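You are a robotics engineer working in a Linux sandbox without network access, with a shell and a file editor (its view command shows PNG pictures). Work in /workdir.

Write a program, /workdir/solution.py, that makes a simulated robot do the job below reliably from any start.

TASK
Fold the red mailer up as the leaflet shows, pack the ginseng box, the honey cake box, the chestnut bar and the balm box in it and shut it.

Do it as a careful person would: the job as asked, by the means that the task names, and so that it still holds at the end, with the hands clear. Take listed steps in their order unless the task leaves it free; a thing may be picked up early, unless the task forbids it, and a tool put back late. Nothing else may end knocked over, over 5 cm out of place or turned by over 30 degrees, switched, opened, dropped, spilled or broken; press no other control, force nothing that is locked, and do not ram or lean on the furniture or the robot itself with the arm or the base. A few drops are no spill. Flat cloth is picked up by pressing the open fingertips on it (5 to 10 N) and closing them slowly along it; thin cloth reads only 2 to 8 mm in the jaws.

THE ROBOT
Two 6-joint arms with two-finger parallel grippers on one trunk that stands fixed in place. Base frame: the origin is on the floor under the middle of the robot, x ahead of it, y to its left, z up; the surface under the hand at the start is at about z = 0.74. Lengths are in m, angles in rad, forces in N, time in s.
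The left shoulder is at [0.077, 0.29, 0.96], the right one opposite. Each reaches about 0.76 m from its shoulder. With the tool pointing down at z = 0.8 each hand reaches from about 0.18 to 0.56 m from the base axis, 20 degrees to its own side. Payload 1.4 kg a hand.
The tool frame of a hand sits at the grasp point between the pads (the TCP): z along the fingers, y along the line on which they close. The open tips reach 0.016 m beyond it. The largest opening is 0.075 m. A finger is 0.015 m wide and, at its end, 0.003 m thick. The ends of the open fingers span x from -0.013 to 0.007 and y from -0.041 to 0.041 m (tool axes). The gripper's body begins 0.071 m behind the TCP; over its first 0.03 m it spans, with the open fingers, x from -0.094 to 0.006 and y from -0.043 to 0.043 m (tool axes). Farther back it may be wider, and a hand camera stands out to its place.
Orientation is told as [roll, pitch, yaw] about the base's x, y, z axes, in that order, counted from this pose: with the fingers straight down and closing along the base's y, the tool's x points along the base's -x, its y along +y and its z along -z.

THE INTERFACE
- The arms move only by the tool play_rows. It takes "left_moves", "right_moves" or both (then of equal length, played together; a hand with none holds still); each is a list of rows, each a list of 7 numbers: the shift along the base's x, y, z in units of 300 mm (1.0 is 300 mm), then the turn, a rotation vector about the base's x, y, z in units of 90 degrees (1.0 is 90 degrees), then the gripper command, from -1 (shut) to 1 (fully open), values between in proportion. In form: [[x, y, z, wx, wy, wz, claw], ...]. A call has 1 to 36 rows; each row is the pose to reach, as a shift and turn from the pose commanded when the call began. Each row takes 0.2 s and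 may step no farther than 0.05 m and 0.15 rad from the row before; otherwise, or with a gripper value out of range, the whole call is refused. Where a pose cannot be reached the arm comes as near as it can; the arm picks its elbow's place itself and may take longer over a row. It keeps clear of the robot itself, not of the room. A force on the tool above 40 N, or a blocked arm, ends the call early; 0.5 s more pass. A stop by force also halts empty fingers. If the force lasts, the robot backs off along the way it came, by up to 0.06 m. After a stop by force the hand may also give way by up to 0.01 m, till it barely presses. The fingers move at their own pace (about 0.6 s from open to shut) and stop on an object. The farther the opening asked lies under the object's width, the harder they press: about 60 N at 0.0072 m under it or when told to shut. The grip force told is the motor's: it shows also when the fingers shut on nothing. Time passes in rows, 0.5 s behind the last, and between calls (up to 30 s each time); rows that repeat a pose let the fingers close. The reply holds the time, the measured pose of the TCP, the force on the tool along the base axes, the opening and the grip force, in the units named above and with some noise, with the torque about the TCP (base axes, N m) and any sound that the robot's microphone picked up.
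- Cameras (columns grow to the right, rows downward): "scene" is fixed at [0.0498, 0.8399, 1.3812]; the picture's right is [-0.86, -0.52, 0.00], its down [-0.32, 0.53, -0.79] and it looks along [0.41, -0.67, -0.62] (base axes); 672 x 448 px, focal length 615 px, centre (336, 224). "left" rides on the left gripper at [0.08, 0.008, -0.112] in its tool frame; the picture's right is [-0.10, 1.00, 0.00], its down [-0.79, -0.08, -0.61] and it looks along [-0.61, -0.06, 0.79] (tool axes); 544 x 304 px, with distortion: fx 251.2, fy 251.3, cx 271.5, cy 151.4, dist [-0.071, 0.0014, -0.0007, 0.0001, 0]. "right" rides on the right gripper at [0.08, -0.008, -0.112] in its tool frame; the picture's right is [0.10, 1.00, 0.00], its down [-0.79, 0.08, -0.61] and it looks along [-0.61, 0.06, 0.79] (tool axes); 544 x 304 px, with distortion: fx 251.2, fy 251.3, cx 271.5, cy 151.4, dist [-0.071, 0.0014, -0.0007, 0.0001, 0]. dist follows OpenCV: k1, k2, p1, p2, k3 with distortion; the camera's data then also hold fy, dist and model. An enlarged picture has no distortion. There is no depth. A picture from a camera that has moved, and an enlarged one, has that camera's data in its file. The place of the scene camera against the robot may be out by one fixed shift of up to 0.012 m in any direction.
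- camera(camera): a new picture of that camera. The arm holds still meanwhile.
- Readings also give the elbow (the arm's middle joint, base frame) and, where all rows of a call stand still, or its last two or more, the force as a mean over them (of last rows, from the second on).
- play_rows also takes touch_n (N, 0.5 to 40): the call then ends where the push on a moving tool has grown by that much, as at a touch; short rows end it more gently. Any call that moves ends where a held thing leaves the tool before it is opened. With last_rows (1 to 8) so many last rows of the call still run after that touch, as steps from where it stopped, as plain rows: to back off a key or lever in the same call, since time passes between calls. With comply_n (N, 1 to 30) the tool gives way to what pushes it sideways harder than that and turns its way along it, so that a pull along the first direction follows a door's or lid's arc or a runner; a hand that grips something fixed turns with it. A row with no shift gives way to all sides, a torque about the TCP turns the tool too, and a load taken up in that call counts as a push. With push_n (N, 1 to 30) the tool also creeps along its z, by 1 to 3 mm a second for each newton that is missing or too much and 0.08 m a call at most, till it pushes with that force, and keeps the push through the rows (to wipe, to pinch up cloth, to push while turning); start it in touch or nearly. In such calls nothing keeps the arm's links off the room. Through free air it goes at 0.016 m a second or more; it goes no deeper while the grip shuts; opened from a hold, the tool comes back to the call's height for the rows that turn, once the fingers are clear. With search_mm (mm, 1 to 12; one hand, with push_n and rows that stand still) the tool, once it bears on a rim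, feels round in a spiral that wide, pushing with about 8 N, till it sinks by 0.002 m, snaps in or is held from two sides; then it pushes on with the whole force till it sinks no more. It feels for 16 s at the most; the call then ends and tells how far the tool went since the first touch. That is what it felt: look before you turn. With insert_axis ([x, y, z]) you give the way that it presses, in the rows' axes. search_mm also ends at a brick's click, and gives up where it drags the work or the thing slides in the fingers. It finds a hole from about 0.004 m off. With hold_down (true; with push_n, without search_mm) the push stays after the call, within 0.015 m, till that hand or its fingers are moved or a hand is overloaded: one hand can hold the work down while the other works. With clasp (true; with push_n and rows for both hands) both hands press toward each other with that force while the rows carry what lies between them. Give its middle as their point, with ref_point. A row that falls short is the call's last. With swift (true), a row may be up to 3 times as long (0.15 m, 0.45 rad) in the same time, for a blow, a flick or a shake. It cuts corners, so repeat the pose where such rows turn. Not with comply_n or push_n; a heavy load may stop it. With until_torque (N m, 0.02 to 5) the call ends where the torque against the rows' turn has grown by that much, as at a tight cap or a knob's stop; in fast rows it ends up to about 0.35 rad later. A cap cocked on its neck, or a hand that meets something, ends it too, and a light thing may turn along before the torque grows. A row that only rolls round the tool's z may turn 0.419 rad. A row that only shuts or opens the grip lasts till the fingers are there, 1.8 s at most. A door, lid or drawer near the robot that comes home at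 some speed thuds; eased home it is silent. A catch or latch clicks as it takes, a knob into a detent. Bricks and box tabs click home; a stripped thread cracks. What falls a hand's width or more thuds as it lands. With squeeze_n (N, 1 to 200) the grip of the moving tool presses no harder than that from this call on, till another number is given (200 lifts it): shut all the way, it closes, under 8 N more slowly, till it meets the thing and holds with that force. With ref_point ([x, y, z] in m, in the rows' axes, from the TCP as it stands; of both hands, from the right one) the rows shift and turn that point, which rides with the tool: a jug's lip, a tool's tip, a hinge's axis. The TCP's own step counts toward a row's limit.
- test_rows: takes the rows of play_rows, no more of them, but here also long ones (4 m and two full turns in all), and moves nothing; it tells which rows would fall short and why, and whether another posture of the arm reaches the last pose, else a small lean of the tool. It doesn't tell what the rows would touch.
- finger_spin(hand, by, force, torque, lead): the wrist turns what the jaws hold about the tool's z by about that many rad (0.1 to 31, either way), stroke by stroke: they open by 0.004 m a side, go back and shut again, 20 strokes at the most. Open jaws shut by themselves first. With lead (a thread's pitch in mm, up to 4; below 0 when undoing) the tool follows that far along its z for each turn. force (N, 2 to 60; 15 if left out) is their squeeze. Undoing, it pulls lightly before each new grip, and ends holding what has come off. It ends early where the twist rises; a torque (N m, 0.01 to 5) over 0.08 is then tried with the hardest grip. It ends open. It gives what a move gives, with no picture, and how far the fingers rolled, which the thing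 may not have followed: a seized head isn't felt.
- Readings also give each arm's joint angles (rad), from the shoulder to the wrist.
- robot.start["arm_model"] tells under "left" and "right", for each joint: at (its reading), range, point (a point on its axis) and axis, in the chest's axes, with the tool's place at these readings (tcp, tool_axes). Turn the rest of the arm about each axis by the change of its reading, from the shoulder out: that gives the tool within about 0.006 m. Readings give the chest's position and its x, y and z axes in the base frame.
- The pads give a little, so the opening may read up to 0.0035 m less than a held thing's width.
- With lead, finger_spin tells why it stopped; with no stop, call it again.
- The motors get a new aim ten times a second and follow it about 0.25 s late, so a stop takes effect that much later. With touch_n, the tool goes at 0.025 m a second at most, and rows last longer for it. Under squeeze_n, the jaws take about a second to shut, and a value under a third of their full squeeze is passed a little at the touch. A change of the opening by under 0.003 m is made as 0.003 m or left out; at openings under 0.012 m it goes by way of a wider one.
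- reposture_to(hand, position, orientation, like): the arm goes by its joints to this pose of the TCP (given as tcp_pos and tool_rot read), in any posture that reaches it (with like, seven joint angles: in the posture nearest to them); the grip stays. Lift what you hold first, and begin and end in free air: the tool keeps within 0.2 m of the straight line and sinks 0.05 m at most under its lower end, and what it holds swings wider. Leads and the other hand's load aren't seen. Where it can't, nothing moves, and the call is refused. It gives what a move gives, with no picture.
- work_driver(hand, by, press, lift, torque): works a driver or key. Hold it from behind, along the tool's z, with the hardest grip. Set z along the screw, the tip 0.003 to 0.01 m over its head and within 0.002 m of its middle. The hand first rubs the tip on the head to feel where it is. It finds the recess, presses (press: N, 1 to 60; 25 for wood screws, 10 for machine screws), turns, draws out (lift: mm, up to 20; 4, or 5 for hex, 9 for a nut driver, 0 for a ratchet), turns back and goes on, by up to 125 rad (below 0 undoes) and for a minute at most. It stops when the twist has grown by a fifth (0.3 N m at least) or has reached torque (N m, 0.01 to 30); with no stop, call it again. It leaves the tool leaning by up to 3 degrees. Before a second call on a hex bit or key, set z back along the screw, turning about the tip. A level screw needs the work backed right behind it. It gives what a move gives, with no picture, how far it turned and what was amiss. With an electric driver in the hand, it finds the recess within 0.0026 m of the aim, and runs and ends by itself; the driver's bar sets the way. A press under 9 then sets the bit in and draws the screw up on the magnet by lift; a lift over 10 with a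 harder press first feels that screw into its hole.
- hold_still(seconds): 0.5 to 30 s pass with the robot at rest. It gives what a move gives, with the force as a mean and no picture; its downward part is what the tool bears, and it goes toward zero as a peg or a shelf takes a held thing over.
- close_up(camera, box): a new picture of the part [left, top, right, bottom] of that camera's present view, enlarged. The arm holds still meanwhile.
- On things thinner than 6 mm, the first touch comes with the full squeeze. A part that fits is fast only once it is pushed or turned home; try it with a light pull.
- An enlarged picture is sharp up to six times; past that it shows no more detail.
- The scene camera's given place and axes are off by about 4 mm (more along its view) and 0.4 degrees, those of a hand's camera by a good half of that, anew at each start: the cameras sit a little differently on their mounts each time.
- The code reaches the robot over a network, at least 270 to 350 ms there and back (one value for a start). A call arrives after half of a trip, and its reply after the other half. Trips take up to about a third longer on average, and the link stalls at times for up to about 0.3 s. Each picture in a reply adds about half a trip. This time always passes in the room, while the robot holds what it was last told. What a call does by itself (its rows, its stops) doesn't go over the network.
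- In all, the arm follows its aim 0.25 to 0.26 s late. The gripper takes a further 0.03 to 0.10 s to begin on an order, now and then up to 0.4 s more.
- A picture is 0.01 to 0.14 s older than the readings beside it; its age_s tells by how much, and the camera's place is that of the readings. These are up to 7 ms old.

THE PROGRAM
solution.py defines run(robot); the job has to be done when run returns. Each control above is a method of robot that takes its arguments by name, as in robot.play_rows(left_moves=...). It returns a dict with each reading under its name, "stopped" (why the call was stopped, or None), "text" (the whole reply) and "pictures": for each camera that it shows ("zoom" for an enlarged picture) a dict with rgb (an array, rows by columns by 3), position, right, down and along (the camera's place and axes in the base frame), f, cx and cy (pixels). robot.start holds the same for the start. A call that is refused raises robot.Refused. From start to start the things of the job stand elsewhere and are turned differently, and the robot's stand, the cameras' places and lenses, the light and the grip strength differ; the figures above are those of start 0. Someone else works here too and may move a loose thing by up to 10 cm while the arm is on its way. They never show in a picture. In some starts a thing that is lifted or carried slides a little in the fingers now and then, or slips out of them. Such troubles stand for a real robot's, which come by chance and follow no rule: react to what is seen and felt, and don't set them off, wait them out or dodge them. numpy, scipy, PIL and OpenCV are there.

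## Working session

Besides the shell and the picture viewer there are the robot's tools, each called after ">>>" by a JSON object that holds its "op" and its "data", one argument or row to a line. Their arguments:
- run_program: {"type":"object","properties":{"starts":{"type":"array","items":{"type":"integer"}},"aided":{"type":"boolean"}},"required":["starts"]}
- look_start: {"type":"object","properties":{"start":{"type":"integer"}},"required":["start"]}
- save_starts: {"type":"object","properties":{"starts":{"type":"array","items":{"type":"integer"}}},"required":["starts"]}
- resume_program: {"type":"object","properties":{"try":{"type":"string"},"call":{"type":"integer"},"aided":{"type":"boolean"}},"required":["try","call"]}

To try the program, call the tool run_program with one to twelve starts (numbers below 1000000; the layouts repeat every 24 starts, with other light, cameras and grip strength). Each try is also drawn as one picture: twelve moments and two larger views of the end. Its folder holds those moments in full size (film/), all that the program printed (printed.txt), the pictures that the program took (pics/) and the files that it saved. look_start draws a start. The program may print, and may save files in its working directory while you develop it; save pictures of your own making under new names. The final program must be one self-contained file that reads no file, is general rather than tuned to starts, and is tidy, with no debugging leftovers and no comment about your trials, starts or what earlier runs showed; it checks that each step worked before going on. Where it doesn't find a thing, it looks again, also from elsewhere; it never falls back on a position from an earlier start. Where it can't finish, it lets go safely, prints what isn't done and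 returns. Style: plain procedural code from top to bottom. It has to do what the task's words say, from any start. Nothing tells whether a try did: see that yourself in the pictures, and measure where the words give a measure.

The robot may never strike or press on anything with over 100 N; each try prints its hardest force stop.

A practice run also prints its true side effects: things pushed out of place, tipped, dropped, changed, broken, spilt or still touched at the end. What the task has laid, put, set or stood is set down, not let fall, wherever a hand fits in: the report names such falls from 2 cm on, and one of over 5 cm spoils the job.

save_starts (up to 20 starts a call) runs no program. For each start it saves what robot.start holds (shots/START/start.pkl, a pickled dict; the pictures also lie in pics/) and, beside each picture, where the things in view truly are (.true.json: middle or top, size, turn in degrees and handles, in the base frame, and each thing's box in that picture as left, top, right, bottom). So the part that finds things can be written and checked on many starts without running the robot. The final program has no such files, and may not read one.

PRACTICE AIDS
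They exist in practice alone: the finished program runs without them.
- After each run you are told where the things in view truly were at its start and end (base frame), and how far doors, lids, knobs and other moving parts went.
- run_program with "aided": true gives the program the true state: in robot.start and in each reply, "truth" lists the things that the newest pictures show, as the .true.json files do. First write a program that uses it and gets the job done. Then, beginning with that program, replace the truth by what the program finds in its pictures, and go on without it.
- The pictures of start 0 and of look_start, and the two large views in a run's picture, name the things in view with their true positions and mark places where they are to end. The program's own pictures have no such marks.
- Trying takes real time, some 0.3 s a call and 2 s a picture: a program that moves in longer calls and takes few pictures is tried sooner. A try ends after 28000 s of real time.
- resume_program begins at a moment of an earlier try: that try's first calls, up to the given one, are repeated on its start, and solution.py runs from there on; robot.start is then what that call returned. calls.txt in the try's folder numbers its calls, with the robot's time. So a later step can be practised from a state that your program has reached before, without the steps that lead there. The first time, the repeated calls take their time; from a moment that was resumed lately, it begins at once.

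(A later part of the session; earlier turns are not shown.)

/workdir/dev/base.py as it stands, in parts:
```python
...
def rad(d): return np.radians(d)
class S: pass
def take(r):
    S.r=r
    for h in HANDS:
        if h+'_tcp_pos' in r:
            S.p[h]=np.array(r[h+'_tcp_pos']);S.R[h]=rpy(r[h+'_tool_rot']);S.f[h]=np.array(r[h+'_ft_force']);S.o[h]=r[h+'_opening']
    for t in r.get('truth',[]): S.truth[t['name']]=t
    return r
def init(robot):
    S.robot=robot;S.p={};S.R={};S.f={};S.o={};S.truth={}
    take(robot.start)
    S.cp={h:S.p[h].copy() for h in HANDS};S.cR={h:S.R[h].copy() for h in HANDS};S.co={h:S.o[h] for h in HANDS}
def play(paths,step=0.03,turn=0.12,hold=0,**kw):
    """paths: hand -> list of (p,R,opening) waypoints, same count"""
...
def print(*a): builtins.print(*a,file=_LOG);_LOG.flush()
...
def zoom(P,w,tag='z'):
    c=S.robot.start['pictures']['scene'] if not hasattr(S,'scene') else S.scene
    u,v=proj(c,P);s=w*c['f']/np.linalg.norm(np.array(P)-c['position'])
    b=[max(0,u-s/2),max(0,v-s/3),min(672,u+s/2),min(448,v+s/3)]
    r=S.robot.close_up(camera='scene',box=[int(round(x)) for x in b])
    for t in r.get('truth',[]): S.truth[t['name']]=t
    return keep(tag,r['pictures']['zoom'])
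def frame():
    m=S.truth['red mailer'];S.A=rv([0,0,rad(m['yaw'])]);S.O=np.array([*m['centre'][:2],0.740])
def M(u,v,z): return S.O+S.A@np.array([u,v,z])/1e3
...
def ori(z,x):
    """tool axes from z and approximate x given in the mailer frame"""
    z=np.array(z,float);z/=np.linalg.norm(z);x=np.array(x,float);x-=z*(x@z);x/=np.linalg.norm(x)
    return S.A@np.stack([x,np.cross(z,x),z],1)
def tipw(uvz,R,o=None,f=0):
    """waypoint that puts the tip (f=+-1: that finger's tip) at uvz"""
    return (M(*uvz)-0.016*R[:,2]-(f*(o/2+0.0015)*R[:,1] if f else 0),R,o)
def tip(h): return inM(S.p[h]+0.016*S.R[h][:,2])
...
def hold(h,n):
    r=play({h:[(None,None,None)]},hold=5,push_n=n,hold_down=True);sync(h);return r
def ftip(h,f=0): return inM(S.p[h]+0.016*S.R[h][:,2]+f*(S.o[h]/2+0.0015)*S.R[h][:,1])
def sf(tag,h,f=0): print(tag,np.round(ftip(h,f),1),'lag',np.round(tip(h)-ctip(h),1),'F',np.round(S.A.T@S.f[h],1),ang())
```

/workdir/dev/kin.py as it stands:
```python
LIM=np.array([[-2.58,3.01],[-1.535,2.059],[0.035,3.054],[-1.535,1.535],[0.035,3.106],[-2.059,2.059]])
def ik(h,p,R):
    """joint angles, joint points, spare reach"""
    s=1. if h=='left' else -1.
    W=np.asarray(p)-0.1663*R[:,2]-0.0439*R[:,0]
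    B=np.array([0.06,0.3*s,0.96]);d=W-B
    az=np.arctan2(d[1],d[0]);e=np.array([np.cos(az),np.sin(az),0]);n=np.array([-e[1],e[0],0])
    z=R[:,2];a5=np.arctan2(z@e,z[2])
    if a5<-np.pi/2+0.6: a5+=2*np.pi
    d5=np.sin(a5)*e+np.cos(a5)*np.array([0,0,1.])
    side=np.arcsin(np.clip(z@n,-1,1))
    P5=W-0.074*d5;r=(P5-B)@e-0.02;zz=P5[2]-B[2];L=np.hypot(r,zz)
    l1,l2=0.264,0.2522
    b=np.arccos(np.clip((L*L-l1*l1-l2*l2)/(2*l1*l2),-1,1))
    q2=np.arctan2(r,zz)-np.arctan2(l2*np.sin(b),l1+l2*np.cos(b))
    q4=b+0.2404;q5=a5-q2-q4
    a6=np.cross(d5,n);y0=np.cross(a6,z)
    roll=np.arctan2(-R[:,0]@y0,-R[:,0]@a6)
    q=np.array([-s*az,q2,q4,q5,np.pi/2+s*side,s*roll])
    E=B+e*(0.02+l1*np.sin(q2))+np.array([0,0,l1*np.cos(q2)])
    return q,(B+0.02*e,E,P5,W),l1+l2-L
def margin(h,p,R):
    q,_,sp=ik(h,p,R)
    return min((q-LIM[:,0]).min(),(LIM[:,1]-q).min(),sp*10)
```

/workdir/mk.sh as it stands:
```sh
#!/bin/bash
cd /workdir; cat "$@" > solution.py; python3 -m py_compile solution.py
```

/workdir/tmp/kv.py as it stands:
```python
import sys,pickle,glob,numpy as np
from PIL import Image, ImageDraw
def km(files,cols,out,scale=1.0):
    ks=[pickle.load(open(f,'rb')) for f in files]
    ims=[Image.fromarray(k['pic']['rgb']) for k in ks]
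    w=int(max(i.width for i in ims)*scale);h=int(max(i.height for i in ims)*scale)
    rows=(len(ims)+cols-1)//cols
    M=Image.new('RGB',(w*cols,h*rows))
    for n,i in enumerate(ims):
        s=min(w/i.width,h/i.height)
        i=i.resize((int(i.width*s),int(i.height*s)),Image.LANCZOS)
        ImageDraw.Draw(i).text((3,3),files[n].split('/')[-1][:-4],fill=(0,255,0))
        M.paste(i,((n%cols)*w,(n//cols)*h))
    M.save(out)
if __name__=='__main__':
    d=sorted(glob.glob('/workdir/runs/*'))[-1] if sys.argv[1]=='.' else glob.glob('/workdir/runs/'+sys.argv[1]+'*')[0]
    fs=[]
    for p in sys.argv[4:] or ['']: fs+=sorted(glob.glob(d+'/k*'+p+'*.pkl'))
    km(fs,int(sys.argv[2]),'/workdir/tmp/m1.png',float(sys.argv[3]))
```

>>> {"op": "run_program", "data": {
  "starts": [18],
  "aided": true
}}

```text
start 18: the program ran to its end; ended at 57 s after 30 calls; force stops 0; side effects: new year box is still touched; picture: runs/010_start18/film.png
truly, at the start (base frame, m): red mailer middle [0.317, -0.143, 0.741], turned -85.0 degrees; ginseng box middle [0.324, 0.3, 0.749], turned 167.0 degrees; red mailer inside top [0.321, -0.142, 0.743], turned -85.0 degrees; honey cake box middle [0.441, 0.139, 0.749], turned 179.0 degrees; chestnut bar middle [0.555, -0.375, 0.748], turned -54.0 degrees; balm box middle [0.381, -0.444, 0.749], turned 13.0 degrees; red mailer right outer wall middle [0.329, -0.282, 0.741], turned to 0.0 degrees (shut 90.0, open 0.0); red mailer right front ear middle [0.232, -0.285, 0.741], turned to -0.0 degrees (shut 90.0, open 0.0); red mailer right wall top middle [0.331, -0.317, 0.741], turned to 0.0 degrees (shut 90.0, open 0.0); red mailer right inner wall middle [0.334, -0.351, 0.741], turned to 0.0 degrees (shut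 90.0, open 0.0); red mailer right back ear middle [0.425, -0.269, 0.741], turned to 0.0 degrees (shut 90.0, open 0.0); red mailer front wall middle [0.22, -0.151, 0.741], turned to 0.0 degrees (shut 90.0, open 0.0); red mailer back wall middle [0.415, -0.135, 0.741], turned to -0.0 degrees (shut 90.0, open 0.0); red mailer right lid wing middle [0.522, -0.247, 0.741], turned to 0.0 degrees (shut 90.0, open 0.0); red mailer left front ear middle [0.209, -0.016, 0.741], turned to -0.0 degrees (shut 90.0, open 0.0); red mailer lid middle [0.511, -0.127, 0.741], turned to -0.0 degrees (shut 90.0, open 0.0)
truly, at the end (base frame, m): red mailer middle [0.317, -0.142, 0.741], turned -85.0 degrees; ginseng box middle [0.324, 0.3, 0.749], turned 167.0 degrees; red mailer inside top [0.321, -0.142, 0.743], turned -85.0 degrees; honey cake box middle [0.441, 0.139, 0.749], turned 179.0 degrees; chestnut bar middle [0.555, -0.375, 0.748], turned -54.0 degrees; balm box middle [0.381, -0.444, 0.749], turned 13.0 degrees; red mailer left wall top middle [0.302, 0.032, 0.742], turned to -0.0 degrees (shut 90.0, open 0.0); red mailer left outer wall middle [0.305, -0.003, 0.742], turned to 0.4 degrees (shut 90.0, open 0.0); red mailer left inner wall middle [0.3, 0.066, 0.742], turned to -0.0 degrees (shut 90.0, open 0.0); red mailer right outer wall middle [0.328, -0.282, 0.741], turned to 0.0 degrees (shut 90.0, open 0.0); red mailer right wall top middle [0.331, -0.316, 0.742], turned to -0.0 degrees (shut 90.0, open 0.0); red mailer left back ear middle [0.402, 0.0, 0.742], turned to -0.0 degrees (shut 90.0, open 0.0); red mailer left front ear middle [0.209, -0.016, 0.742], turned to -0.0 degrees (shut 90.0, open 0.0); red mailer right back ear middle [0.424, -0.269, 0.742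], turned to 0.0 degrees (shut 90.0, open 0.0); red mailer right front ear middle [0.231, -0.284, 0.742], turned to 0.0 degrees (shut 90.0, open 0.0); red mailer back wall middle [0.414, -0.134, 0.741], turned to 0.0 degrees (shut 90.0, open 0.0)
truly, parts that move: red mailer right outer wall turns from 90 (shut) to 0 (open) degrees: 0 at the start, 0 to 0 on the way, 0 at the end; red mailer right front ear turns from 90 (shut) to 0 (open) degrees: -0 at the start, -0 to -0 on the way, 0 at the end; red mailer right wall top turns from 90 (shut) to 0 (open) degrees: 0 at the start, 0 to 0 on the way, -0 at the end; red mailer right inner wall turns from 90 (shut) to 0 (open) degrees: 0 at the start, 0 to 0 on the way, -0 at the end; red mailer right back ear turns from 90 (shut) to 0 (open) degrees: 0 at the start, 0 to 0 on the way, 0 at the end; red mailer front wall turns from 90 (shut) to 0 (open) degrees: 0 at the start, 0 to 0 on the way, 0 at the end; red mailer back wall turns from 90 (shut) to 0 (open) degrees: -0 at the start, -0 to -0 on the way, 0 at the end; red mailer right lid wing turns from 90 (shut) to 0 (open) degrees: 0 at the start, 0 to 0 on the way, 0 at the end
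```

```bash
cd /workdir; d=$(ls -d runs/* | tail -1); grep -v 'STOPPED stopped' $d/log.txt | cut -c1-160; python3 tmp/kv.py . 4 0.6
```

```text
touch [-247.5    0.6    3.1] lag [0. 0. 0.] F [-0.7  0.4  1. ]  | M [0. 0. 1.] -85.0 tilt 0
edge [-233.5    0.5    3.1] lag [-3.5  0.5 -1. ] F [-2.3 -0.9  0.1]  | M [0. 0. 1.] -85.0 tilt 0
arc5 [-231.4    0.9   12.9] lag [-2.6  0.9 -2.1] F [-0.5  0.7 -0.1]  | M [0. 0. 1.] -85.0 tilt 0
arc10 [-230.     1.3   24.5] lag [-2.6  1.3 -1.4] F [-0.2  1.8 -0.2]  | M [0. 0. 1.] -85.0 tilt 0
arc20 [-223.5    1.6   45.8] lag [-1.8  1.6 -1.3] F [-0.1  0.4  0.2]  | M [0. 0. 1.] -85.0 tilt 0
arc30 [-213.2   -0.1   66.8] lag [-0.8 -0.1 -0.2] F [-0.3 -0.5 -1.5]  | M [0. 0. 1.] -85.0 tilt 0
arc45 [-193.     0.7   92.8] lag [-0.6  0.7 -0.3] F [-0.2 -0.8 -0.3]  | M [0. 0. 1.] -85.0 tilt 0
in [-167.4    0.8   66.4] lag [-0.5  0.8 -1.3] F [0.4 0.2 1.1]  | M [0. 0. 1.] -85.0 tilt 0
in [-142.5   -1.9   43.6] lag [-0.3 -1.9  0.6] F [-0.8  0.6 -0.6]  | M [0. 0. 1.] -85.0 tilt 0
push60 [-132.3   -0.2   52. ] lag [-1.5 -0.2  0.3] F [ 0.6  0.6 -1.3]  | M [-1.  0.  1.] -85.0 tilt 0
back [-149.6   -0.2   36.2] lag [-1.3 -0.2  0.6] F [ 0.3 -0.  -0.4]  | M [-1.  0.  1.] -85.0 tilt 0
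back [-153.6    0.8   27.5] lag [-0.4  0.8  0.2] F [-0.2 -0.8  0.7]  | M [-1.  0.  1.] -85.0 tilt 0
push90 [-104.8   -0.4   57.6] lag [-1.5 -0.4 -1.5] F [-0.2  0.6  0.3]  | M [-1.  0.  1.] -85.0 tilt 0
back [-127.5    1.    52.6] lag [-0.9  1.  -1.3] F [-0.3  1.1 -0.2]  | M [-1.  0.  1.] -85.0 tilt 0
back [-154.8   -0.2   27.4] lag [-1.6 -0.2  0.1] F [ 0.2 -0.2  0.7]  | M [-1.  0.  1.] -85.0 tilt 0
push110 [-84.9   0.   56.2] lag [-0.4  0.   0.5] F [ 0.4 -0.4  0.6]  | M [-1.  0.  1.] -85.0 tilt 0
back [-106.8    0.1   58.4] lag [ 1.3  0.1 -0.4] F [1.  0.1 0.5]  | M [-1.  0.  1.] -85.0 tilt 0
back [-154.5    0.8   27.2] lag [-1.3  0.8 -0.1] F [1.8 0.5 0.8]  | M [-1.  0.  1.] -85.0 tilt 0
push130 [-69.5   0.6  46.3] lag [-1.6  0.6  0.1] F [ 0.   0.2 -0.5]  | M [-1.  0.  1.] -85.0 tilt 0
back [-89.    1.7  55.2] lag [ 0.   1.7 -2. ] F [0.6 0.2 0.3]  | M [-1.  0.  1.] -85.0 tilt 0
back [-153.4    0.3   27.5] lag [-0.3  0.3  0.2] F [ 1.   0.3 -0.1]  | M [-1.  0.  1.] -85.0 tilt 0
wait [-153.6    0.4   27.3] lag [-0.5  0.4  0. ] F [-0.1  0.  -0.5]  | M [-1.  0.  1.] -85.0 tilt 0
```

View /workdir/tmp/m1.png

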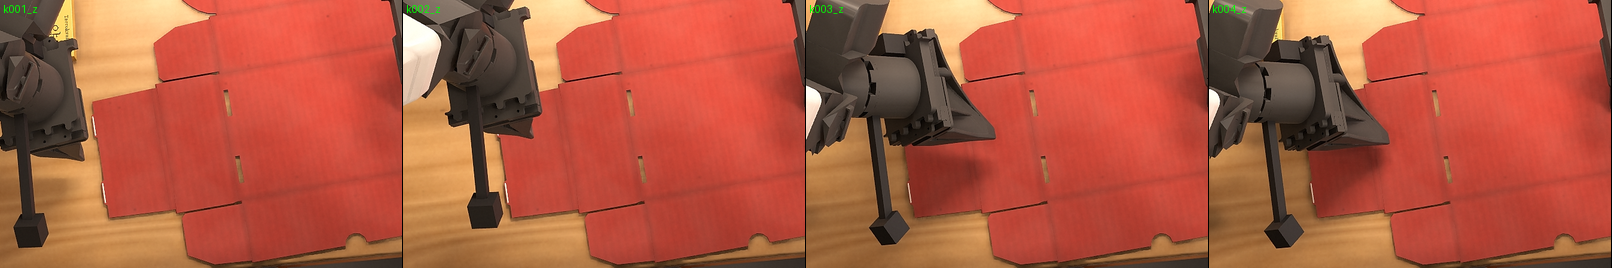

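```bash
cd /workdir; cat > dev/e3.py <<'E'
def now(n): return S.truth['red mailer '+n]['now']
def run(robot):
    init(robot);frame()
    Rr=ori([-0.3,0,-1],[0,-1,0]);Rl=ori([np.tan(rad(15)),0,-1],[0,-1,0]);o=0.
    play({'right':[tipw((70,0,12),Rr,0.0)],'left':[tipw((-248,0,30),Rl,o)]},hold=2)
    zoom(M(-130,0,40),0.4)
    play({'right':[tipw((70,0,-10),Rr,0.0)]},touch_n=4)
    r=hold('right',20)
    good=None
    def attempt(tilt,o,du):
        print('---',tilt,o,du);f=1 if o else 0
        Rl=ori([np.tan(rad(tilt)),0,-1],[0,-1,0])
        play({'left':[tipw((-250,0,20),Rl,o,f),tipw((-244,0,8),Rl,o,f)]})
        play({'left':[tipw((-244,0,-10),Rl,o,f)]},touch_n=2,step=0.003)
        z0=ftip('left',f)[2]+0.7
        play({'left':[tipw((-244,0,z0),Rl,o,f),tipw((-236+du,0,z0),Rl,o,f)]},step=0.004);sf('edge','left',f)
        play({'left':[tipw((-236+du+1,0,z0+18),Rl,o,f)]},step=0.004);sf('up','left',f)
        return now('left outer wall')>2.5,Rl,z0,f
    for par in ((15,0,14),(0,0,14),(25,0.02,14),(10,0.02,14),(25,0,14),(15,0,9),(40,0.02,12)):
        ok,Rl,z0,f=attempt(*par)
        if ok: good=good or par
        play({'left':[tipw((-255,0,z0+18),Rl,par[1],f)]},step=0.02);sf('out','left',f)
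        if ok:
            R0=ori([0,0,-1],[0,-1,0])
            play({'left':[tipw((-255,0,40),R0,0),tipw((-225,0,40),R0,0),tipw((-225,0,0),R0,0),tipw((-225,0,25),R0,0)]},step=0.02);sf('flat','left')
    if not good: return
    ok,Rl,z0,f=attempt(*good);o=good[1]
    def P(a,r): return (-108.3+5-r*np.cos(rad(a)),0,z0+r*np.sin(rad(a)))
    for a in (20,30,45):
        play({'left':[tipw(P(a,118),Rl,o,f)]},step=0.006);sf(f'arc{a}','left')
    R2=ori([np.tan(rad(55)),0,-1],[0,-1,0]);o=0
    play({'left':[tipw(P(40,90),R2,o),tipw(P(40,55),R2,o)]},step=0.012);sf('in','left')
    zoom(M(-130,0,40),0.4)
    if now('left outer wall')<20: return
    for a in (60,90,110,130):
        play({'left':[tipw(P(a,55),R2,o)]},step=0.012);sf(f'push{a}','left')
        play({'left':[tipw(P(a-25,55),R2,o),tipw(P(25,55),R2,o)]},step=0.012);sf(f'back','left')
    zoom(M(-130,0,40),0.4)
    take(robot.hold_still(seconds=4));sf('wait','left')
E
./mk.sh dev/base.py dev/kin.py dev/e3.py
```

```text
(no output)
```

>>> {"op": "run_program", "data": {
  "starts": [18],
  "aided": true
}}

```text
start 18: the program ran to its end; ended at 115 s after 62 calls; force stops 0; side effects: new year box is still touched; picture: runs/011_start18/film.png
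truly, at the start (base frame, m): red mailer middle [0.317, -0.143, 0.741], turned -85.0 degrees; ginseng box middle [0.324, 0.3, 0.749], turned 167.0 degrees; red mailer inside top [0.321, -0.142, 0.743], turned -85.0 degrees; honey cake box middle [0.441, 0.139, 0.749], turned 179.0 degrees; chestnut bar middle [0.555, -0.375, 0.748], turned -54.0 degrees; balm box middle [0.381, -0.444, 0.749], turned 13.0 degrees; red mailer right outer wall middle [0.329, -0.282, 0.741], turned to 0.0 degrees (shut 90.0, open 0.0); red mailer right front ear middle [0.232, -0.285, 0.741], turned to -0.0 degrees (shut 90.0, open 0.0); red mailer right wall top middle [0.331, -0.317, 0.741], turned to 0.0 degrees (shut 90.0, open 0.0); red mailer right inner wall middle [0.334, -0.351, 0.741], turned to 0.0 degrees (shut 90.0, open 0.0); red mailer right back ear middle [0.425, -0.269, 0.741], turned to 0.0 degrees (shut 90.0, open 0.0); red mailer front wall middle [0.22, -0.151, 0.741], turned to 0.0 degrees (shut 90.0, open 0.0); red mailer back wall middle [0.415, -0.135, 0.741], turned to -0.0 degrees (shut 90.0, open 0.0); red mailer right lid wing middle [0.522, -0.247, 0.741], turned to 0.0 degrees (shut 90.0, open 0.0); red mailer left front ear middle [0.209, -0.016, 0.741], turned to -0.0 degrees (shut 90.0, open 0.0); red mailer lid middle [0.511, -0.127, 0.741], turned to -0.0 degrees (shut 90.0, open 0.0)
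truly, at the end (base frame, m): red mailer middle [0.316, -0.143, 0.741], turned -85.0 degrees; ginseng box middle [0.324, 0.3, 0.749], turned 167.0 degrees; red mailer inside top [0.32, -0.143, 0.743], turned -85.0 degrees; honey cake box middle [0.441, 0.139, 0.749], turned 179.0 degrees; chestnut bar middle [0.555, -0.375, 0.748], turned -54.0 degrees; balm box middle [0.381, -0.444, 0.749], turned 13.0 degrees; red mailer left outer wall middle [0.306, -0.023, 0.771], turned to 67.4 degrees (shut 90.0, open 0.0); red mailer left wall top middle [0.305, -0.009, 0.803], turned to 0.1 degrees (shut 90.0, open 0.0); red mailer right outer wall middle [0.327, -0.282, 0.742], turned to 0.0 degrees (shut 90.0, open 0.0); red mailer left inner wall middle [0.304, 0.003, 0.835], turned to 0.7 degrees (shut 90.0, open 0.0); red mailer right wall top middle [0.33, -0.317, 0.742], turned to -0.0 degrees (shut 90.0, open 0.0); red mailer left back ear middle [0.401, -0.001, 0.742], turned to 0.0 degrees (shut 90.0, open 0.0); red mailer left front ear middle [0.208, -0.017, 0.742], turned to 0.0 degrees (shut 90.0, open 0.0); red mailer right back ear middle [0.423, -0.269, 0.742], turned to 0.0 degrees (shut 90.0, open 0.0); red mailer right front ear middle [0.23, -0.285, 0.742], turned to 0.0 degrees (shut 90.0, open 0.0); red mailer back wall middle [0.414, -0.135, 0.742], turned to 0.0 degrees (shut 90.0, open 0.0)
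truly, parts that move: red mailer right outer wall turns from 90 (shut) to 0 (open) degrees: 0 at the start, 0 to 0 on the way, 0 at the end; red mailer right front ear turns from 90 (shut) to 0 (open) degrees: -0 at the start, -0 to -0 on the way, 0 at the end; red mailer right wall top turns from 90 (shut) to 0 (open) degrees: 0 at the start, 0 to 0 on the way, -0 at the end; red mailer right inner wall turns from 90 (shut) to 0 (open) degrees: 0 at the start, 0 to 0 on the way, -0 at the end; red mailer right back ear turns from 90 (shut) to 0 (open) degrees: 0 at the start, 0 to 0 on the way, 0 at the end; red mailer front wall turns from 90 (shut) to 0 (open) degrees: 0 at the start, 0 to 0 on the way, 0 at the end; red mailer back wall turns from 90 (shut) to 0 (open) degrees: -0 at the start, -0 to -0 on the way, 0 at the end; red mailer right lid wing turns from 90 (shut) to 0 (open) degrees: 0 at the start, 0 to 0 on the way, 0 at the end
```

```bash
cd /workdir; d=$(ls -d runs/* | tail -1); grep -v 'STOPPED stopped' $d/log.txt | cut -c1-160; python3 tmp/kv.py . 3 0.7
```

```text
--- 15 0 14
edge [-232.9   -0.1    2.3] lag [-10.9  -0.1  -1.4] F [-5.   0.2  7. ]  | M [0. 0. 1.] -85.0 tilt 0
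up [-232.     0.5   17.5] lag [-11.    0.5  -4.2] F [-1.3 -0.4 -0.2] liw=2 low=4 lwt=2 | M [0. 0. 1.] -85.0 tilt 0
out [-255.9    0.8   20.7] lag [-0.9  0.8 -0.9] F [-0.   1.9 -0.2] liw=1 lwt=1 | M [0. 0. 1.] -85.0 tilt 0
flat [-226.6    1.5   23.5] lag [-1.6  1.5 -1.5] F [0.  0.  0.5]  | M [0. 0. 1.] -85.0 tilt 0
--- 0 0 14
edge [-233.1   -1.5    0.3] lag [-11.1  -1.5  -1.3] F [-3.5  0.1  2.8]  | M [0. 0. 1.] -85.0 tilt 0
up [-231.5   -1.4   17.6] lag [-10.5  -1.4  -2. ] F [-2.9  0.3 -1.1] liw=3 low=5 lwt=3 | M [0. 0. 1.] -85.0 tilt 0
out [-257.1    0.    18.5] lag [-2.1  0.  -1.1] F [ 1.2  0.9 -0.8] liw=1 lwt=1 | M [0. 0. 1.] -85.0 tilt 0
flat [-226.1    2.3   23.3] lag [-1.1  2.3 -1.7] F [ 0.3 -0.  -1.3]  | M [-1.  0.  1.] -85.0 tilt 0
--- 25 0.02 14
edge [-232.6   -0.4    3.1] lag [-10.1  -0.6  -2. ] F [-9.8  1.6 12.7]  | M [-1.  0.  1.] -85.0 tilt 0
up [-232.1    0.5   16. ] lag [-10.6   0.4  -7.1] F [-3.2  1.2 -0.5] liw=2 low=3 lwt=2 | M [-1.  0.  1.] -85.0 tilt 0
out [-254.8   -0.8   22.1] lag [ 0.3 -0.8 -0.6] F [-0.2 -0.1  0.2] liw=1 lwt=1 | M [-1.  0.  1.] -85.0 tilt 0
flat [-224.8   -0.3   22.8] lag [ 0.2 -0.3 -2.2] F [-0.2  0.3 -0.1]  | M [-1.  0.  1.] -85.0 tilt 0
--- 10 0.02 14
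edge [-231.9   -0.9    2.2] lag [-9.8 -1.  -0.8] F [-4.4  0.7  3.4]  | M [-1.  0.  1.] -85.0 tilt 0
up [-230.7   -0.4   18.3] lag [-9.5 -0.6 -2.7] F [-2.6  0.3 -0.8] liw=2 low=4 lwt=3 | M [-1.  0.  1.] -85.0 tilt 0
out [-253.7   -0.9   20. ] lag [ 1.4 -0.9 -0.6] F [ 0.1 -0.  -0.3] liw=1 lwt=1 | M [-1.  0.  1.] -85.0 tilt 0
flat [-223.2   -1.2   23.7] lag [ 1.8 -1.2 -1.3] F [ 0.4 -0.2 -0.5]  | M [-1. -1.  1.] -85.0 tilt 0
--- 25 0 14
edge [-233.8    0.7    3.5] lag [-11.8   0.7  -1.6] F [-12.2   1.1  16.6]  | M [-1. -1.  1.] -85.0 tilt 0
up [-221.5    1.5   22. ] lag [-0.5  1.5 -1.1] F [ 0.1  1.8 -0.8]  | M [-1. -1.  1.] -85.0 tilt 0
out [-254.3    1.7   22.3] lag [ 0.7  1.7 -0.8] F [ 0.5  0.7 -0.2]  | M [-1. -1.  1.] -85.0 tilt 0
--- 15 0 9
edge [-237.3   -0.2    2.3] lag [-10.3  -0.2  -1.5] F [-5.6  0.3  7.4]  | M [-1. -1.  1.] -85.0 tilt 0
up [-228.2    2.4   19.7] lag [-2.2  2.4 -2. ] F [-0.1  1.6 -1.1] low=1 | M [-1. -1.  1.] -85.0 tilt 0
out [-256.8   -0.5   20.6] lag [-1.8 -0.5 -1.1] F [ 0.7  1.2 -0.8] low=1 | M [-1. -1.  1.] -85.0 tilt 0
--- 40 0.02 12
edge [-234.4   -0.9    4.6] lag [-10.   -0.8  -1.6] F [-20.1   1.7  23. ]  | M [-1. -1.  1.] -85.0 tilt 0
up [-234.5    0.5   15. ] lag [-10.8   0.4  -9.5] F [-5.8 -0.1  0.2] liw=2 low=2 lwt=2 | M [-1. -1.  1.] -85.0 tilt 0
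out [-254.8    0.5   22.4] lag [ 0.2  0.5 -1.6] F [ 0.6  0.4 -0.2] liw=1 lwt=1 | M [-1. -1.  1.] -85.0 tilt 0
--- 15 0 14
edge [-233.8   -0.3    2.6] lag [-11.8  -0.3  -1.3] F [-5.6  0.5  6.2] liw=1 lwt=1 | M [-1. -1.  1.] -85.0 tilt 0
up [-232.5   -0.1   18. ] lag [-11.5  -0.1  -3.9] F [-3.1  0.8 -1.3] liw=2 low=4 lwt=3 | M [-1. -1.  1.] -85.0 tilt 0
arc20 [-227.    -0.2   40.1] lag [-12.8  -0.2  -4.1] F [-3.1  0.8 -1.4] liw=8 low=9 lwt=8 | M [-1. -1.  1.] -85.0 tilt 0
arc30 [-218.6   -0.6   57.6] lag [-13.1  -0.6  -5.2] F [-3.2  0.4  0.1] liw=12 low=14 lwt=13 | M [-1. -1.  1.] -85.0 tilt 0
arc45 [-198.9   -1.4   83.1] lag [-12.1  -1.4  -4.2] F [-2.2 -0.1  0. ] liw=14 low=22 lwt=23 | M [-1. -1.  1.] -85.0 tilt 0
in [-150.4   -2.5   35.3] lag [-5.  -2.5 -3.9] F [-3.8 -1.2  1.3] liw=2 low=36 lwt=21 | M [-0. -1.  1.] -85.0 tilt 0
push60 [-135.5   -2.2   46.4] lag [-4.7 -2.2 -5.1] F [-2.7 -0.5 -0.9] liw=1 low=53 lwt=19 | M [-0. -1.  1.] -85.0 tilt 0
back [-155.1   -1.1   27.4] lag [-2.  -1.1  0.3] F [-0.9 -0.7  1.5] liw=2 low=30 lwt=24 | M [-0. -1.  1.] -85.0 tilt 0
push90 [-108.    -2.4   54.7] lag [-4.7 -2.4 -4.1] F [-2.8 -1.4 -0.1] low=88 lwt=-2 | M [-0. -1.  1.] -85.0 tilt 0
back [-152.8   -2.6   32.3] lag [ 0.4 -2.6  5.2] F [-2.6 -0.4  3.6] low=46 | M [-0. -1.  1.] -85.0 tilt 0
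push110 [-87.2  -2.3  52. ] lag [-2.7 -2.3 -3.5] F [-2.4 -0.2  0.6] liw=1 low=114 lwt=-1 | M [-0. -1.  1.] -85.0 tilt 0
back [-153.2   -0.1   26.4] lag [-0.  -0.1 -0.7] F [ 0.7 -0.1  0.6] liw=1 low=55 lwt=-1 | M [-0. -1.  1.] -85.0 tilt 0
push130 [-74.1  -0.9  41.6] lag [-6.1 -0.9 -4.4] F [-2.4  0.1  0.9] liw=1 low=136 | M [-0. -1.  1.] -85.0 tilt 0
back [-153.7    0.9   26.3] lag [-0.5  0.9 -0.8] F [-0.3 -1.6  1.2] liw=1 low=67 | M [-0. -1.  1.] -85.0 tilt 0
wait [-154.     0.3   26.1] lag [-0.9  0.3 -1. ] F [ 0.7  0.5 -0.2] liw=1 low=67 | M [-0. -1.  1.] -85.0 tilt 0
```

View /workdir/tmp/m1.png

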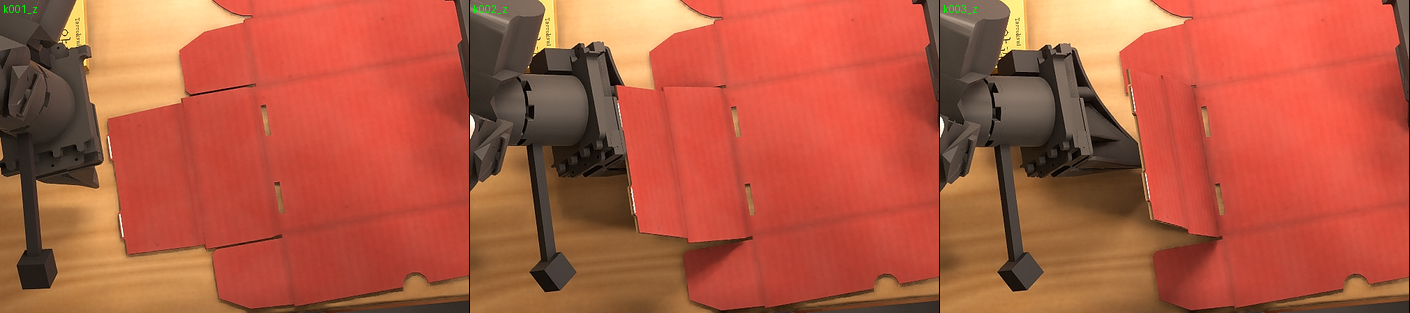

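```bash
cd /workdir
cat >> dev/base.py <<'E'
def now(n): return S.truth['red mailer '+n]['now']
E
cat > dev/e4.py <<'E'
def run(robot):
    t0=time.time()
    init(robot);frame()
    Rr=ori([-0.3,0,-1],[0,-1,0]);Rl=ori([0,np.tan(rad(10)),-1],[-1,0,0]);o=0.
    play({'right':[tipw((85,35,12),Rr,0.0)],'left':[tipw((-45,-140,40),Rl,o)]},step=0.045,turn=0.14)
    zoom(M(0,-60,30),0.4)
    play({'right':[tipw((85,35,-10),Rr,0.0)]},touch_n=4)
    r=hold('right',20)
    play({'left':[tipw((-45,-138,9),Rl,o)]})
    play({'left':[tipw((-45,-138,-10),Rl,o)]},touch_n=2,step=0.003);sf('touch','left')
    z0=tip('left')[2]+0.7
    def P(a,r): return tipw((-45,-66.5-r*np.cos(rad(a)),z0+r*np.sin(rad(a))),Rl,o)
    play({'left':[P(0,71),P(0,50)]},step=0.005);sf('edge','left')
    play({'left':[P(a,50) for a in (10,20,30,45)]},step=0.006);sf('arc','left')
    play({'left':[P(a,48) for a in (60,75,90)]},step=0.012);sf('arc90','left')
    for top,w in ((150,0),(170,0),(195,0),(195,5)):
        play({'left':[P(a,48) for a in list(range(105,top,15))+[top]]},step=0.015);sf(f'arc{top}','left')
        if w: take(robot.hold_still(seconds=w));sf('held','left')
        if top==195 and not w: zoom(M(0,-60,30),0.4)
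        play({'left':[P(a,50) for a in list(range(top-15,60,-15))+[50]]},step=0.02);sf(f'back','left')
    zoom(M(0,-60,30),0.4)
    print(time.time()-t0)
E
./mk.sh dev/base.py dev/kin.py dev/e4.py
```

```text
(no output)
```

>>> {"op": "run_program", "data": {
  "starts": [14,13,9],
  "aided": true
}}

```text
start 14: the program ran to its end; ended at 44 s after 20 calls; force stops 0; side effects: new year box is still touched; picture: runs/012_start14/film.png
truly, at the start (base frame, m): red mailer middle [0.371, -0.005, 0.741], turned -87.0 degrees; ginseng box middle [0.35, 0.323, 0.749], turned 115.0 degrees; red mailer inside top [0.374, -0.004, 0.743], turned -87.0 degrees; honey cake box middle [0.474, 0.348, 0.749], turned -3.0 degrees; chestnut bar middle [0.419, -0.356, 0.748], turned -17.0 degrees; balm box middle [0.591, -0.282, 0.749], turned -93.0 degrees; red mailer right front ear middle [0.281, -0.144, 0.741], turned to -0.0 degrees (shut 90.0, open 0.0); red mailer left front ear middle [0.267, 0.125, 0.741], turned to -0.0 degrees (shut 90.0, open 0.0); red mailer left outer wall middle [0.363, 0.135, 0.741], turned to 0.0 degrees (shut 90.0, open 0.0); red mailer right outer wall middle [0.378, -0.144, 0.741], turned to 0.0 degrees (shut 90.0, open 0.0); red mailer left wall top middle [0.361, 0.17, 0.741], turned to 0.0 degrees (shut 90.0, open 0.0); red mailer right wall top middle [0.38, -0.179, 0.741], turned to 0.0 degrees (shut 90.0, open 0.0); red mailer left inner wall middle [0.359, 0.204, 0.741], turned to 0.0 degrees (shut 90.0, open 0.0); red mailer right inner wall middle [0.382, -0.214, 0.741], turned to 0.0 degrees (shut 90.0, open 0.0); red mailer front wall middle [0.273, -0.01, 0.741], turned to 0.0 degrees (shut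 90.0, open 0.0); red mailer left back ear middle [0.46, 0.135, 0.741], turned to 0.0 degrees (shut 90.0, open 0.0)
truly, at the end (base frame, m): red mailer middle [0.376, 0.001, 0.741], turned -91.0 degrees; ginseng box middle [0.35, 0.323, 0.749], turned 115.0 degrees; red mailer inside top [0.38, 0.001, 0.743], turned -91.0 degrees; honey cake box middle [0.474, 0.348, 0.749], turned -3.0 degrees; chestnut bar middle [0.419, -0.356, 0.748], turned -17.0 degrees; balm box middle [0.591, -0.282, 0.749], turned -93.0 degrees; red mailer right outer wall middle [0.375, -0.139, 0.742], turned to 0.0 degrees (shut 90.0, open 0.0); red mailer right back ear middle [0.472, -0.135, 0.742], turned to 0.0 degrees (shut 90.0, open 0.0); red mailer front wall middle [0.279, 0.002, 0.742], turned to 0.5 degrees (shut 90.0, open 0.0); red mailer right wall top middle [0.374, -0.174, 0.742], turned to -0.0 degrees (shut 90.0, open 0.0); red mailer left front ear middle [0.281, 0.137, 0.742], turned to 0.0 degrees (shut 90.0, open 0.0); red mailer right inner wall middle [0.374, -0.208, 0.742], turned to -0.0 degrees (shut 90.0, open 0.0); red mailer back wall middle [0.475, 0.0, 0.741], turned to 0.0 degrees (shut 90.0, open 0.0); red mailer right front ear middle [0.278, -0.133, 0.742], turned to 0.0 degrees (shut 90.0, open 0.0); red mailer left outer wall middle [0.378, 0.141, 0.742], turned to 0.0 degrees (shut 90.0, open 0.0); red mailer right lid wing middle [0.571, -0.122, 0.742], turned to 0.0 degrees (shut 90.0, open 0.0)
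truly, parts that move: red mailer right front ear turns from 90 (shut) to 0 (open) degrees: -0 at the start, -0 to -0 on the way, 0 at the end; red mailer left front ear turns from 90 (shut) to 0 (open) degrees: -0 at the start, -0 to -0 on the way, 0 at the end; red mailer left outer wall turns from 90 (shut) to 0 (open) degrees: 0 at the start, 0 to 0 on the way, 0 at the end; red mailer right outer wall turns from 90 (shut) to 0 (open) degrees: 0 at the start, 0 to 0 on the way, 0 at the end; red mailer left wall top turns from 90 (shut) to 0 (open) degrees: 0 at the start, 0 to 0 on the way, -0 at the end; red mailer right wall top turns from 90 (shut) to 0 (open) degrees: 0 at the start, 0 to 0 on the way, -0 at the end; red mailer left inner wall turns from 90 (shut) to 0 (open) degrees: 0 at the start, 0 to 0 on the way, 0 at the end; red mailer right inner wall turns from 90 (shut) to 0 (open) degrees: 0 at the start, 0 to 0 on the way, -0 at the end

start 13: the program ran to its end; ended at 45 s after 20 calls; force stops 0; side effects: new year box is still touched; picture: runs/012_start13/film.png
truly, at the start (base frame, m): red mailer middle [0.409, -0.024, 0.741], turned -96.0 degrees; ginseng box middle [0.357, 0.38, 0.749], turned 17.0 degrees; red mailer inside top [0.412, -0.024, 0.743], turned -96.0 degrees; honey cake box middle [0.482, 0.359, 0.749], turned -44.0 degrees; chestnut bar middle [0.397, -0.418, 0.748], turned -82.0 degrees; balm box middle [0.484, -0.366, 0.749], turned -136.0 degrees; red mailer left front ear middle [0.326, 0.12, 0.741], turned to -0.0 degrees (shut 90.0, open 0.0); red mailer left outer wall middle [0.423, 0.115, 0.741], turned to 0.0 degrees (shut 90.0, open 0.0); red mailer front wall middle [0.311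, -0.014, 0.741], turned to 0.0 degrees (shut 90.0, open 0.0); red mailer left wall top middle [0.426, 0.15, 0.741], turned to 0.0 degrees (shut 90.0, open 0.0); red mailer right front ear middle [0.299, -0.148, 0.741], turned to -0.0 degrees (shut 90.0, open 0.0); red mailer left inner wall middle [0.43, 0.184, 0.741], turned to 0.0 degrees (shut 90.0, open 0.0); red mailer right outer wall middle [0.394, -0.163, 0.741], turned to 0.0 degrees (shut 90.0, open 0.0); red mailer right wall top middle [0.391, -0.198, 0.741], turned to 0.0 degrees (shut 90.0, open 0.0); red mailer right inner wall middle [0.387, -0.232, 0.741], turned to 0.0 degrees (shut 90.0, open 0.0); red mailer left back ear middle [0.518, 0.1, 0.741], turned to 0.0 degrees (shut 90.0, open 0.0)
truly, at the end (base frame, m): red mailer middle [0.409, -0.023, 0.741], turned -96.0 degrees; ginseng box middle [0.357, 0.38, 0.749], turned 17.0 degrees; red mailer inside top [0.413, -0.023, 0.743], turned -96.0 degrees; honey cake box middle [0.482, 0.359, 0.749], turned -44.0 degrees; chestnut bar middle [0.397, -0.418, 0.748], turned -82.0 degrees; balm box middle [0.484, -0.366, 0.749], turned -136.0 degrees; red mailer right outer wall middle [0.394, -0.162, 0.742], turned to 0.0 degrees (shut 90.0, open 0.0); red mailer front wall middle [0.311, -0.013, 0.742], turned to 0.0 degrees (shut 90.0, open 0.0); red mailer right back ear middle [0.491, -0.167, 0.742], turned to 0.0 degrees (shut 90.0, open 0.0); red mailer right wall top middle [0.391, -0.197, 0.742], turned to -0.0 degrees (shut 90.0, open 0.0); red mailer back wall middle [0.506, -0.033, 0.741], turned to 0.0 degrees (shut 90.0, open 0.0); red mailer left front ear middle [0.326, 0.121, 0.742], turned to 0.0 degrees (shut 90.0, open 0.0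); red mailer right inner wall middle [0.387, -0.231, 0.742], turned to -0.0 degrees (shut 90.0, open 0.0); red mailer right front ear middle [0.299, -0.147, 0.742], turned to 0.0 degrees (shut 90.0, open 0.0); red mailer left outer wall middle [0.423, 0.117, 0.742], turned to 0.0 degrees (shut 90.0, open 0.0); red mailer right lid wing middle [0.591, -0.163, 0.741], turned to 0.0 degrees (shut 90.0, open 0.0)
truly, parts that move: red mailer left front ear turns from 90 (shut) to 0 (open) degrees: -0 at the start, -0 to -0 on the way, 0 at the end; red mailer left outer wall turns from 90 (shut) to 0 (open) degrees: 0 at the start, 0 to 0 on the way, 0 at the end; red mailer front wall turns from 90 (shut) to 0 (open) degrees: 0 at the start, 0 to 0 on the way, 0 at the end; red mailer left wall top turns from 90 (shut) to 0 (open) degrees: 0 at the start, 0 to 0 on the way, -0 at the end; red mailer right front ear turns from 90 (shut) to 0 (open) degrees: -0 at the start, -0 to -0 on the way, 0 at the end; red mailer left inner wall turns from 90 (shut) to 0 (open) degrees: 0 at the start, 0 to 0 on the way, 0 at the end; red mailer right outer wall turns from 90 (shut) to 0 (open) degrees: 0 at the start, 0 to 0 on the way, 0 at the end; red mailer right wall top turns from 90 (shut) to 0 (open) degrees: 0 at the start, 0 to 0 on the way, -0 at the end

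start 9: the program ran to its end; ended at 45 s after 20 calls; force stops 0; side effects: new year box is still touched; picture: runs/012_start9/film.png
truly, at the start (base frame, m): red mailer middle [0.415, -0.005, 0.741], turned -101.0 degrees; ginseng box middle [0.297, 0.29, 0.749], turned 129.0 degrees; red mailer inside top [0.419, -0.006, 0.743], turned -101.0 degrees; honey cake box middle [0.5, 0.316, 0.749], turned 163.0 degrees; chestnut bar middle [0.397, -0.38, 0.748], turned -159.0 degrees; balm box middle [0.519, -0.28, 0.749], turned -86.0 degrees; red mailer left front ear middle [0.345, 0.145, 0.741], turned to -0.0 degrees (shut 90.0, open 0.0); red mailer left wall top middle [0.448, 0.166, 0.741], turned to 0.0 degrees (shut 90.0, open 0.0); red mailer left outer wall middle [0.441, 0.132, 0.741], turned to 0.0 degrees (shut 90.0, open 0.0); red mailer left inner wall middle [0.454, 0.2, 0.741], turned to 0.0 degrees (shut 90.0, open 0.0); red mailer right front ear middle [0.295, -0.12, 0.741], turned to -0.0 degrees (shut 90.0, open 0.0); red mailer right wall top middle [0.382, -0.177, 0.741], turned to 0.0 degrees (shut 90.0, open 0.0); red mailer right outer wall middle [0.389, -0.143, 0.741], turned to 0.0 degrees (shut 90.0, open 0.0); red mailer right inner wall middle [0.376, -0.211, 0.741], turned to 0.0 degrees (shut 90.0, open 0.0); red mailer front wall middle [0.319, 0.013, 0.741], turned to 0.0 degrees (shut 90.0, open 0.0); red mailer left back ear middle [0.535, 0.109, 0.741], turned to 0.0 degrees (shut 90.0, open 0.0)
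truly, at the end (base frame, m): red mailer middle [0.417, -0.003, 0.741], turned -102.0 degrees; ginseng box middle [0.297, 0.29, 0.749], turned 129.0 degrees; red mailer inside top [0.421, -0.004, 0.743], turned -102.0 degrees; honey cake box middle [0.5, 0.316, 0.749], turned 163.0 degrees; balm box middle [0.519, -0.28, 0.749], turned -86.0 degrees; red mailer right outer wall middle [0.389, -0.14, 0.742], turned to 0.0 degrees (shut 90.0, open 0.0); red mailer front wall middle [0.321, 0.016, 0.742], turned to 1.3 degrees (shut 90.0, open 0.0); red mailer right back ear middle [0.484, -0.155, 0.742], turned to 0.0 degrees (shut 90.0, open 0.0); red mailer right wall top middle [0.382, -0.175, 0.742], turned to -0.0 degrees (shut 90.0, open 0.0); red mailer left front ear middle [0.349, 0.148, 0.742], turned to -0.0 degrees (shut 90.0, open 0.0); red mailer back wall middle [0.513, -0.023, 0.741], turned to 0.0 degrees (shut 90.0, open 0.0); red mailer right inner wall middle [0.375, -0.208, 0.742], turned to -0.0 degrees (shut 90.0, open 0.0); red mailer right front ear middle [0.295, -0.116, 0.742], turned to 0.0 degrees (shut 90.0, open 0.0); red mailer left outer wall middle [0.445, 0.134, 0.742], turned to 0.0 degrees (shut 90.0, open 0.0); red mailer left wall top middle [0.452, 0.168, 0.742], turned to -0.0 degrees (shut 90.0, open 0.0); red mailer right lid wing middle [0.585, -0.161, 0.741], turned to 0.0 degrees (shut 90.0, open 0.0)
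truly, parts that move: red mailer left front ear turns from 90 (shut) to 0 (open) degrees: -0 at the start, -0 to -0 on the way, -0 at the end; red mailer left wall top turns from 90 (shut) to 0 (open) degrees: 0 at the start, 0 to 0 on the way, -0 at the end; red mailer left outer wall turns from 90 (shut) to 0 (open) degrees: 0 at the start, 0 to 0 on the way, 0 at the end; red mailer left inner wall turns from 90 (shut) to 0 (open) degrees: 0 at the start, 0 to 0 on the way, 0 at the end; red mailer right front ear turns from 90 (shut) to 0 (open) degrees: -0 at the start, -0 to -0 on the way, 0 at the end; red mailer right wall top turns from 90 (shut) to 0 (open) degrees: 0 at the start, 0 to 0 on the way, -0 at the end; red mailer right outer wall turns from 90 (shut) to 0 (open) degrees: 0 at the start, 0 to 0 on the way, 0 at the end; red mailer right inner wall turns from 90 (shut) to 0 (open) degrees: 0 at the start, 0 to 0 on the way, -0 at the end
```

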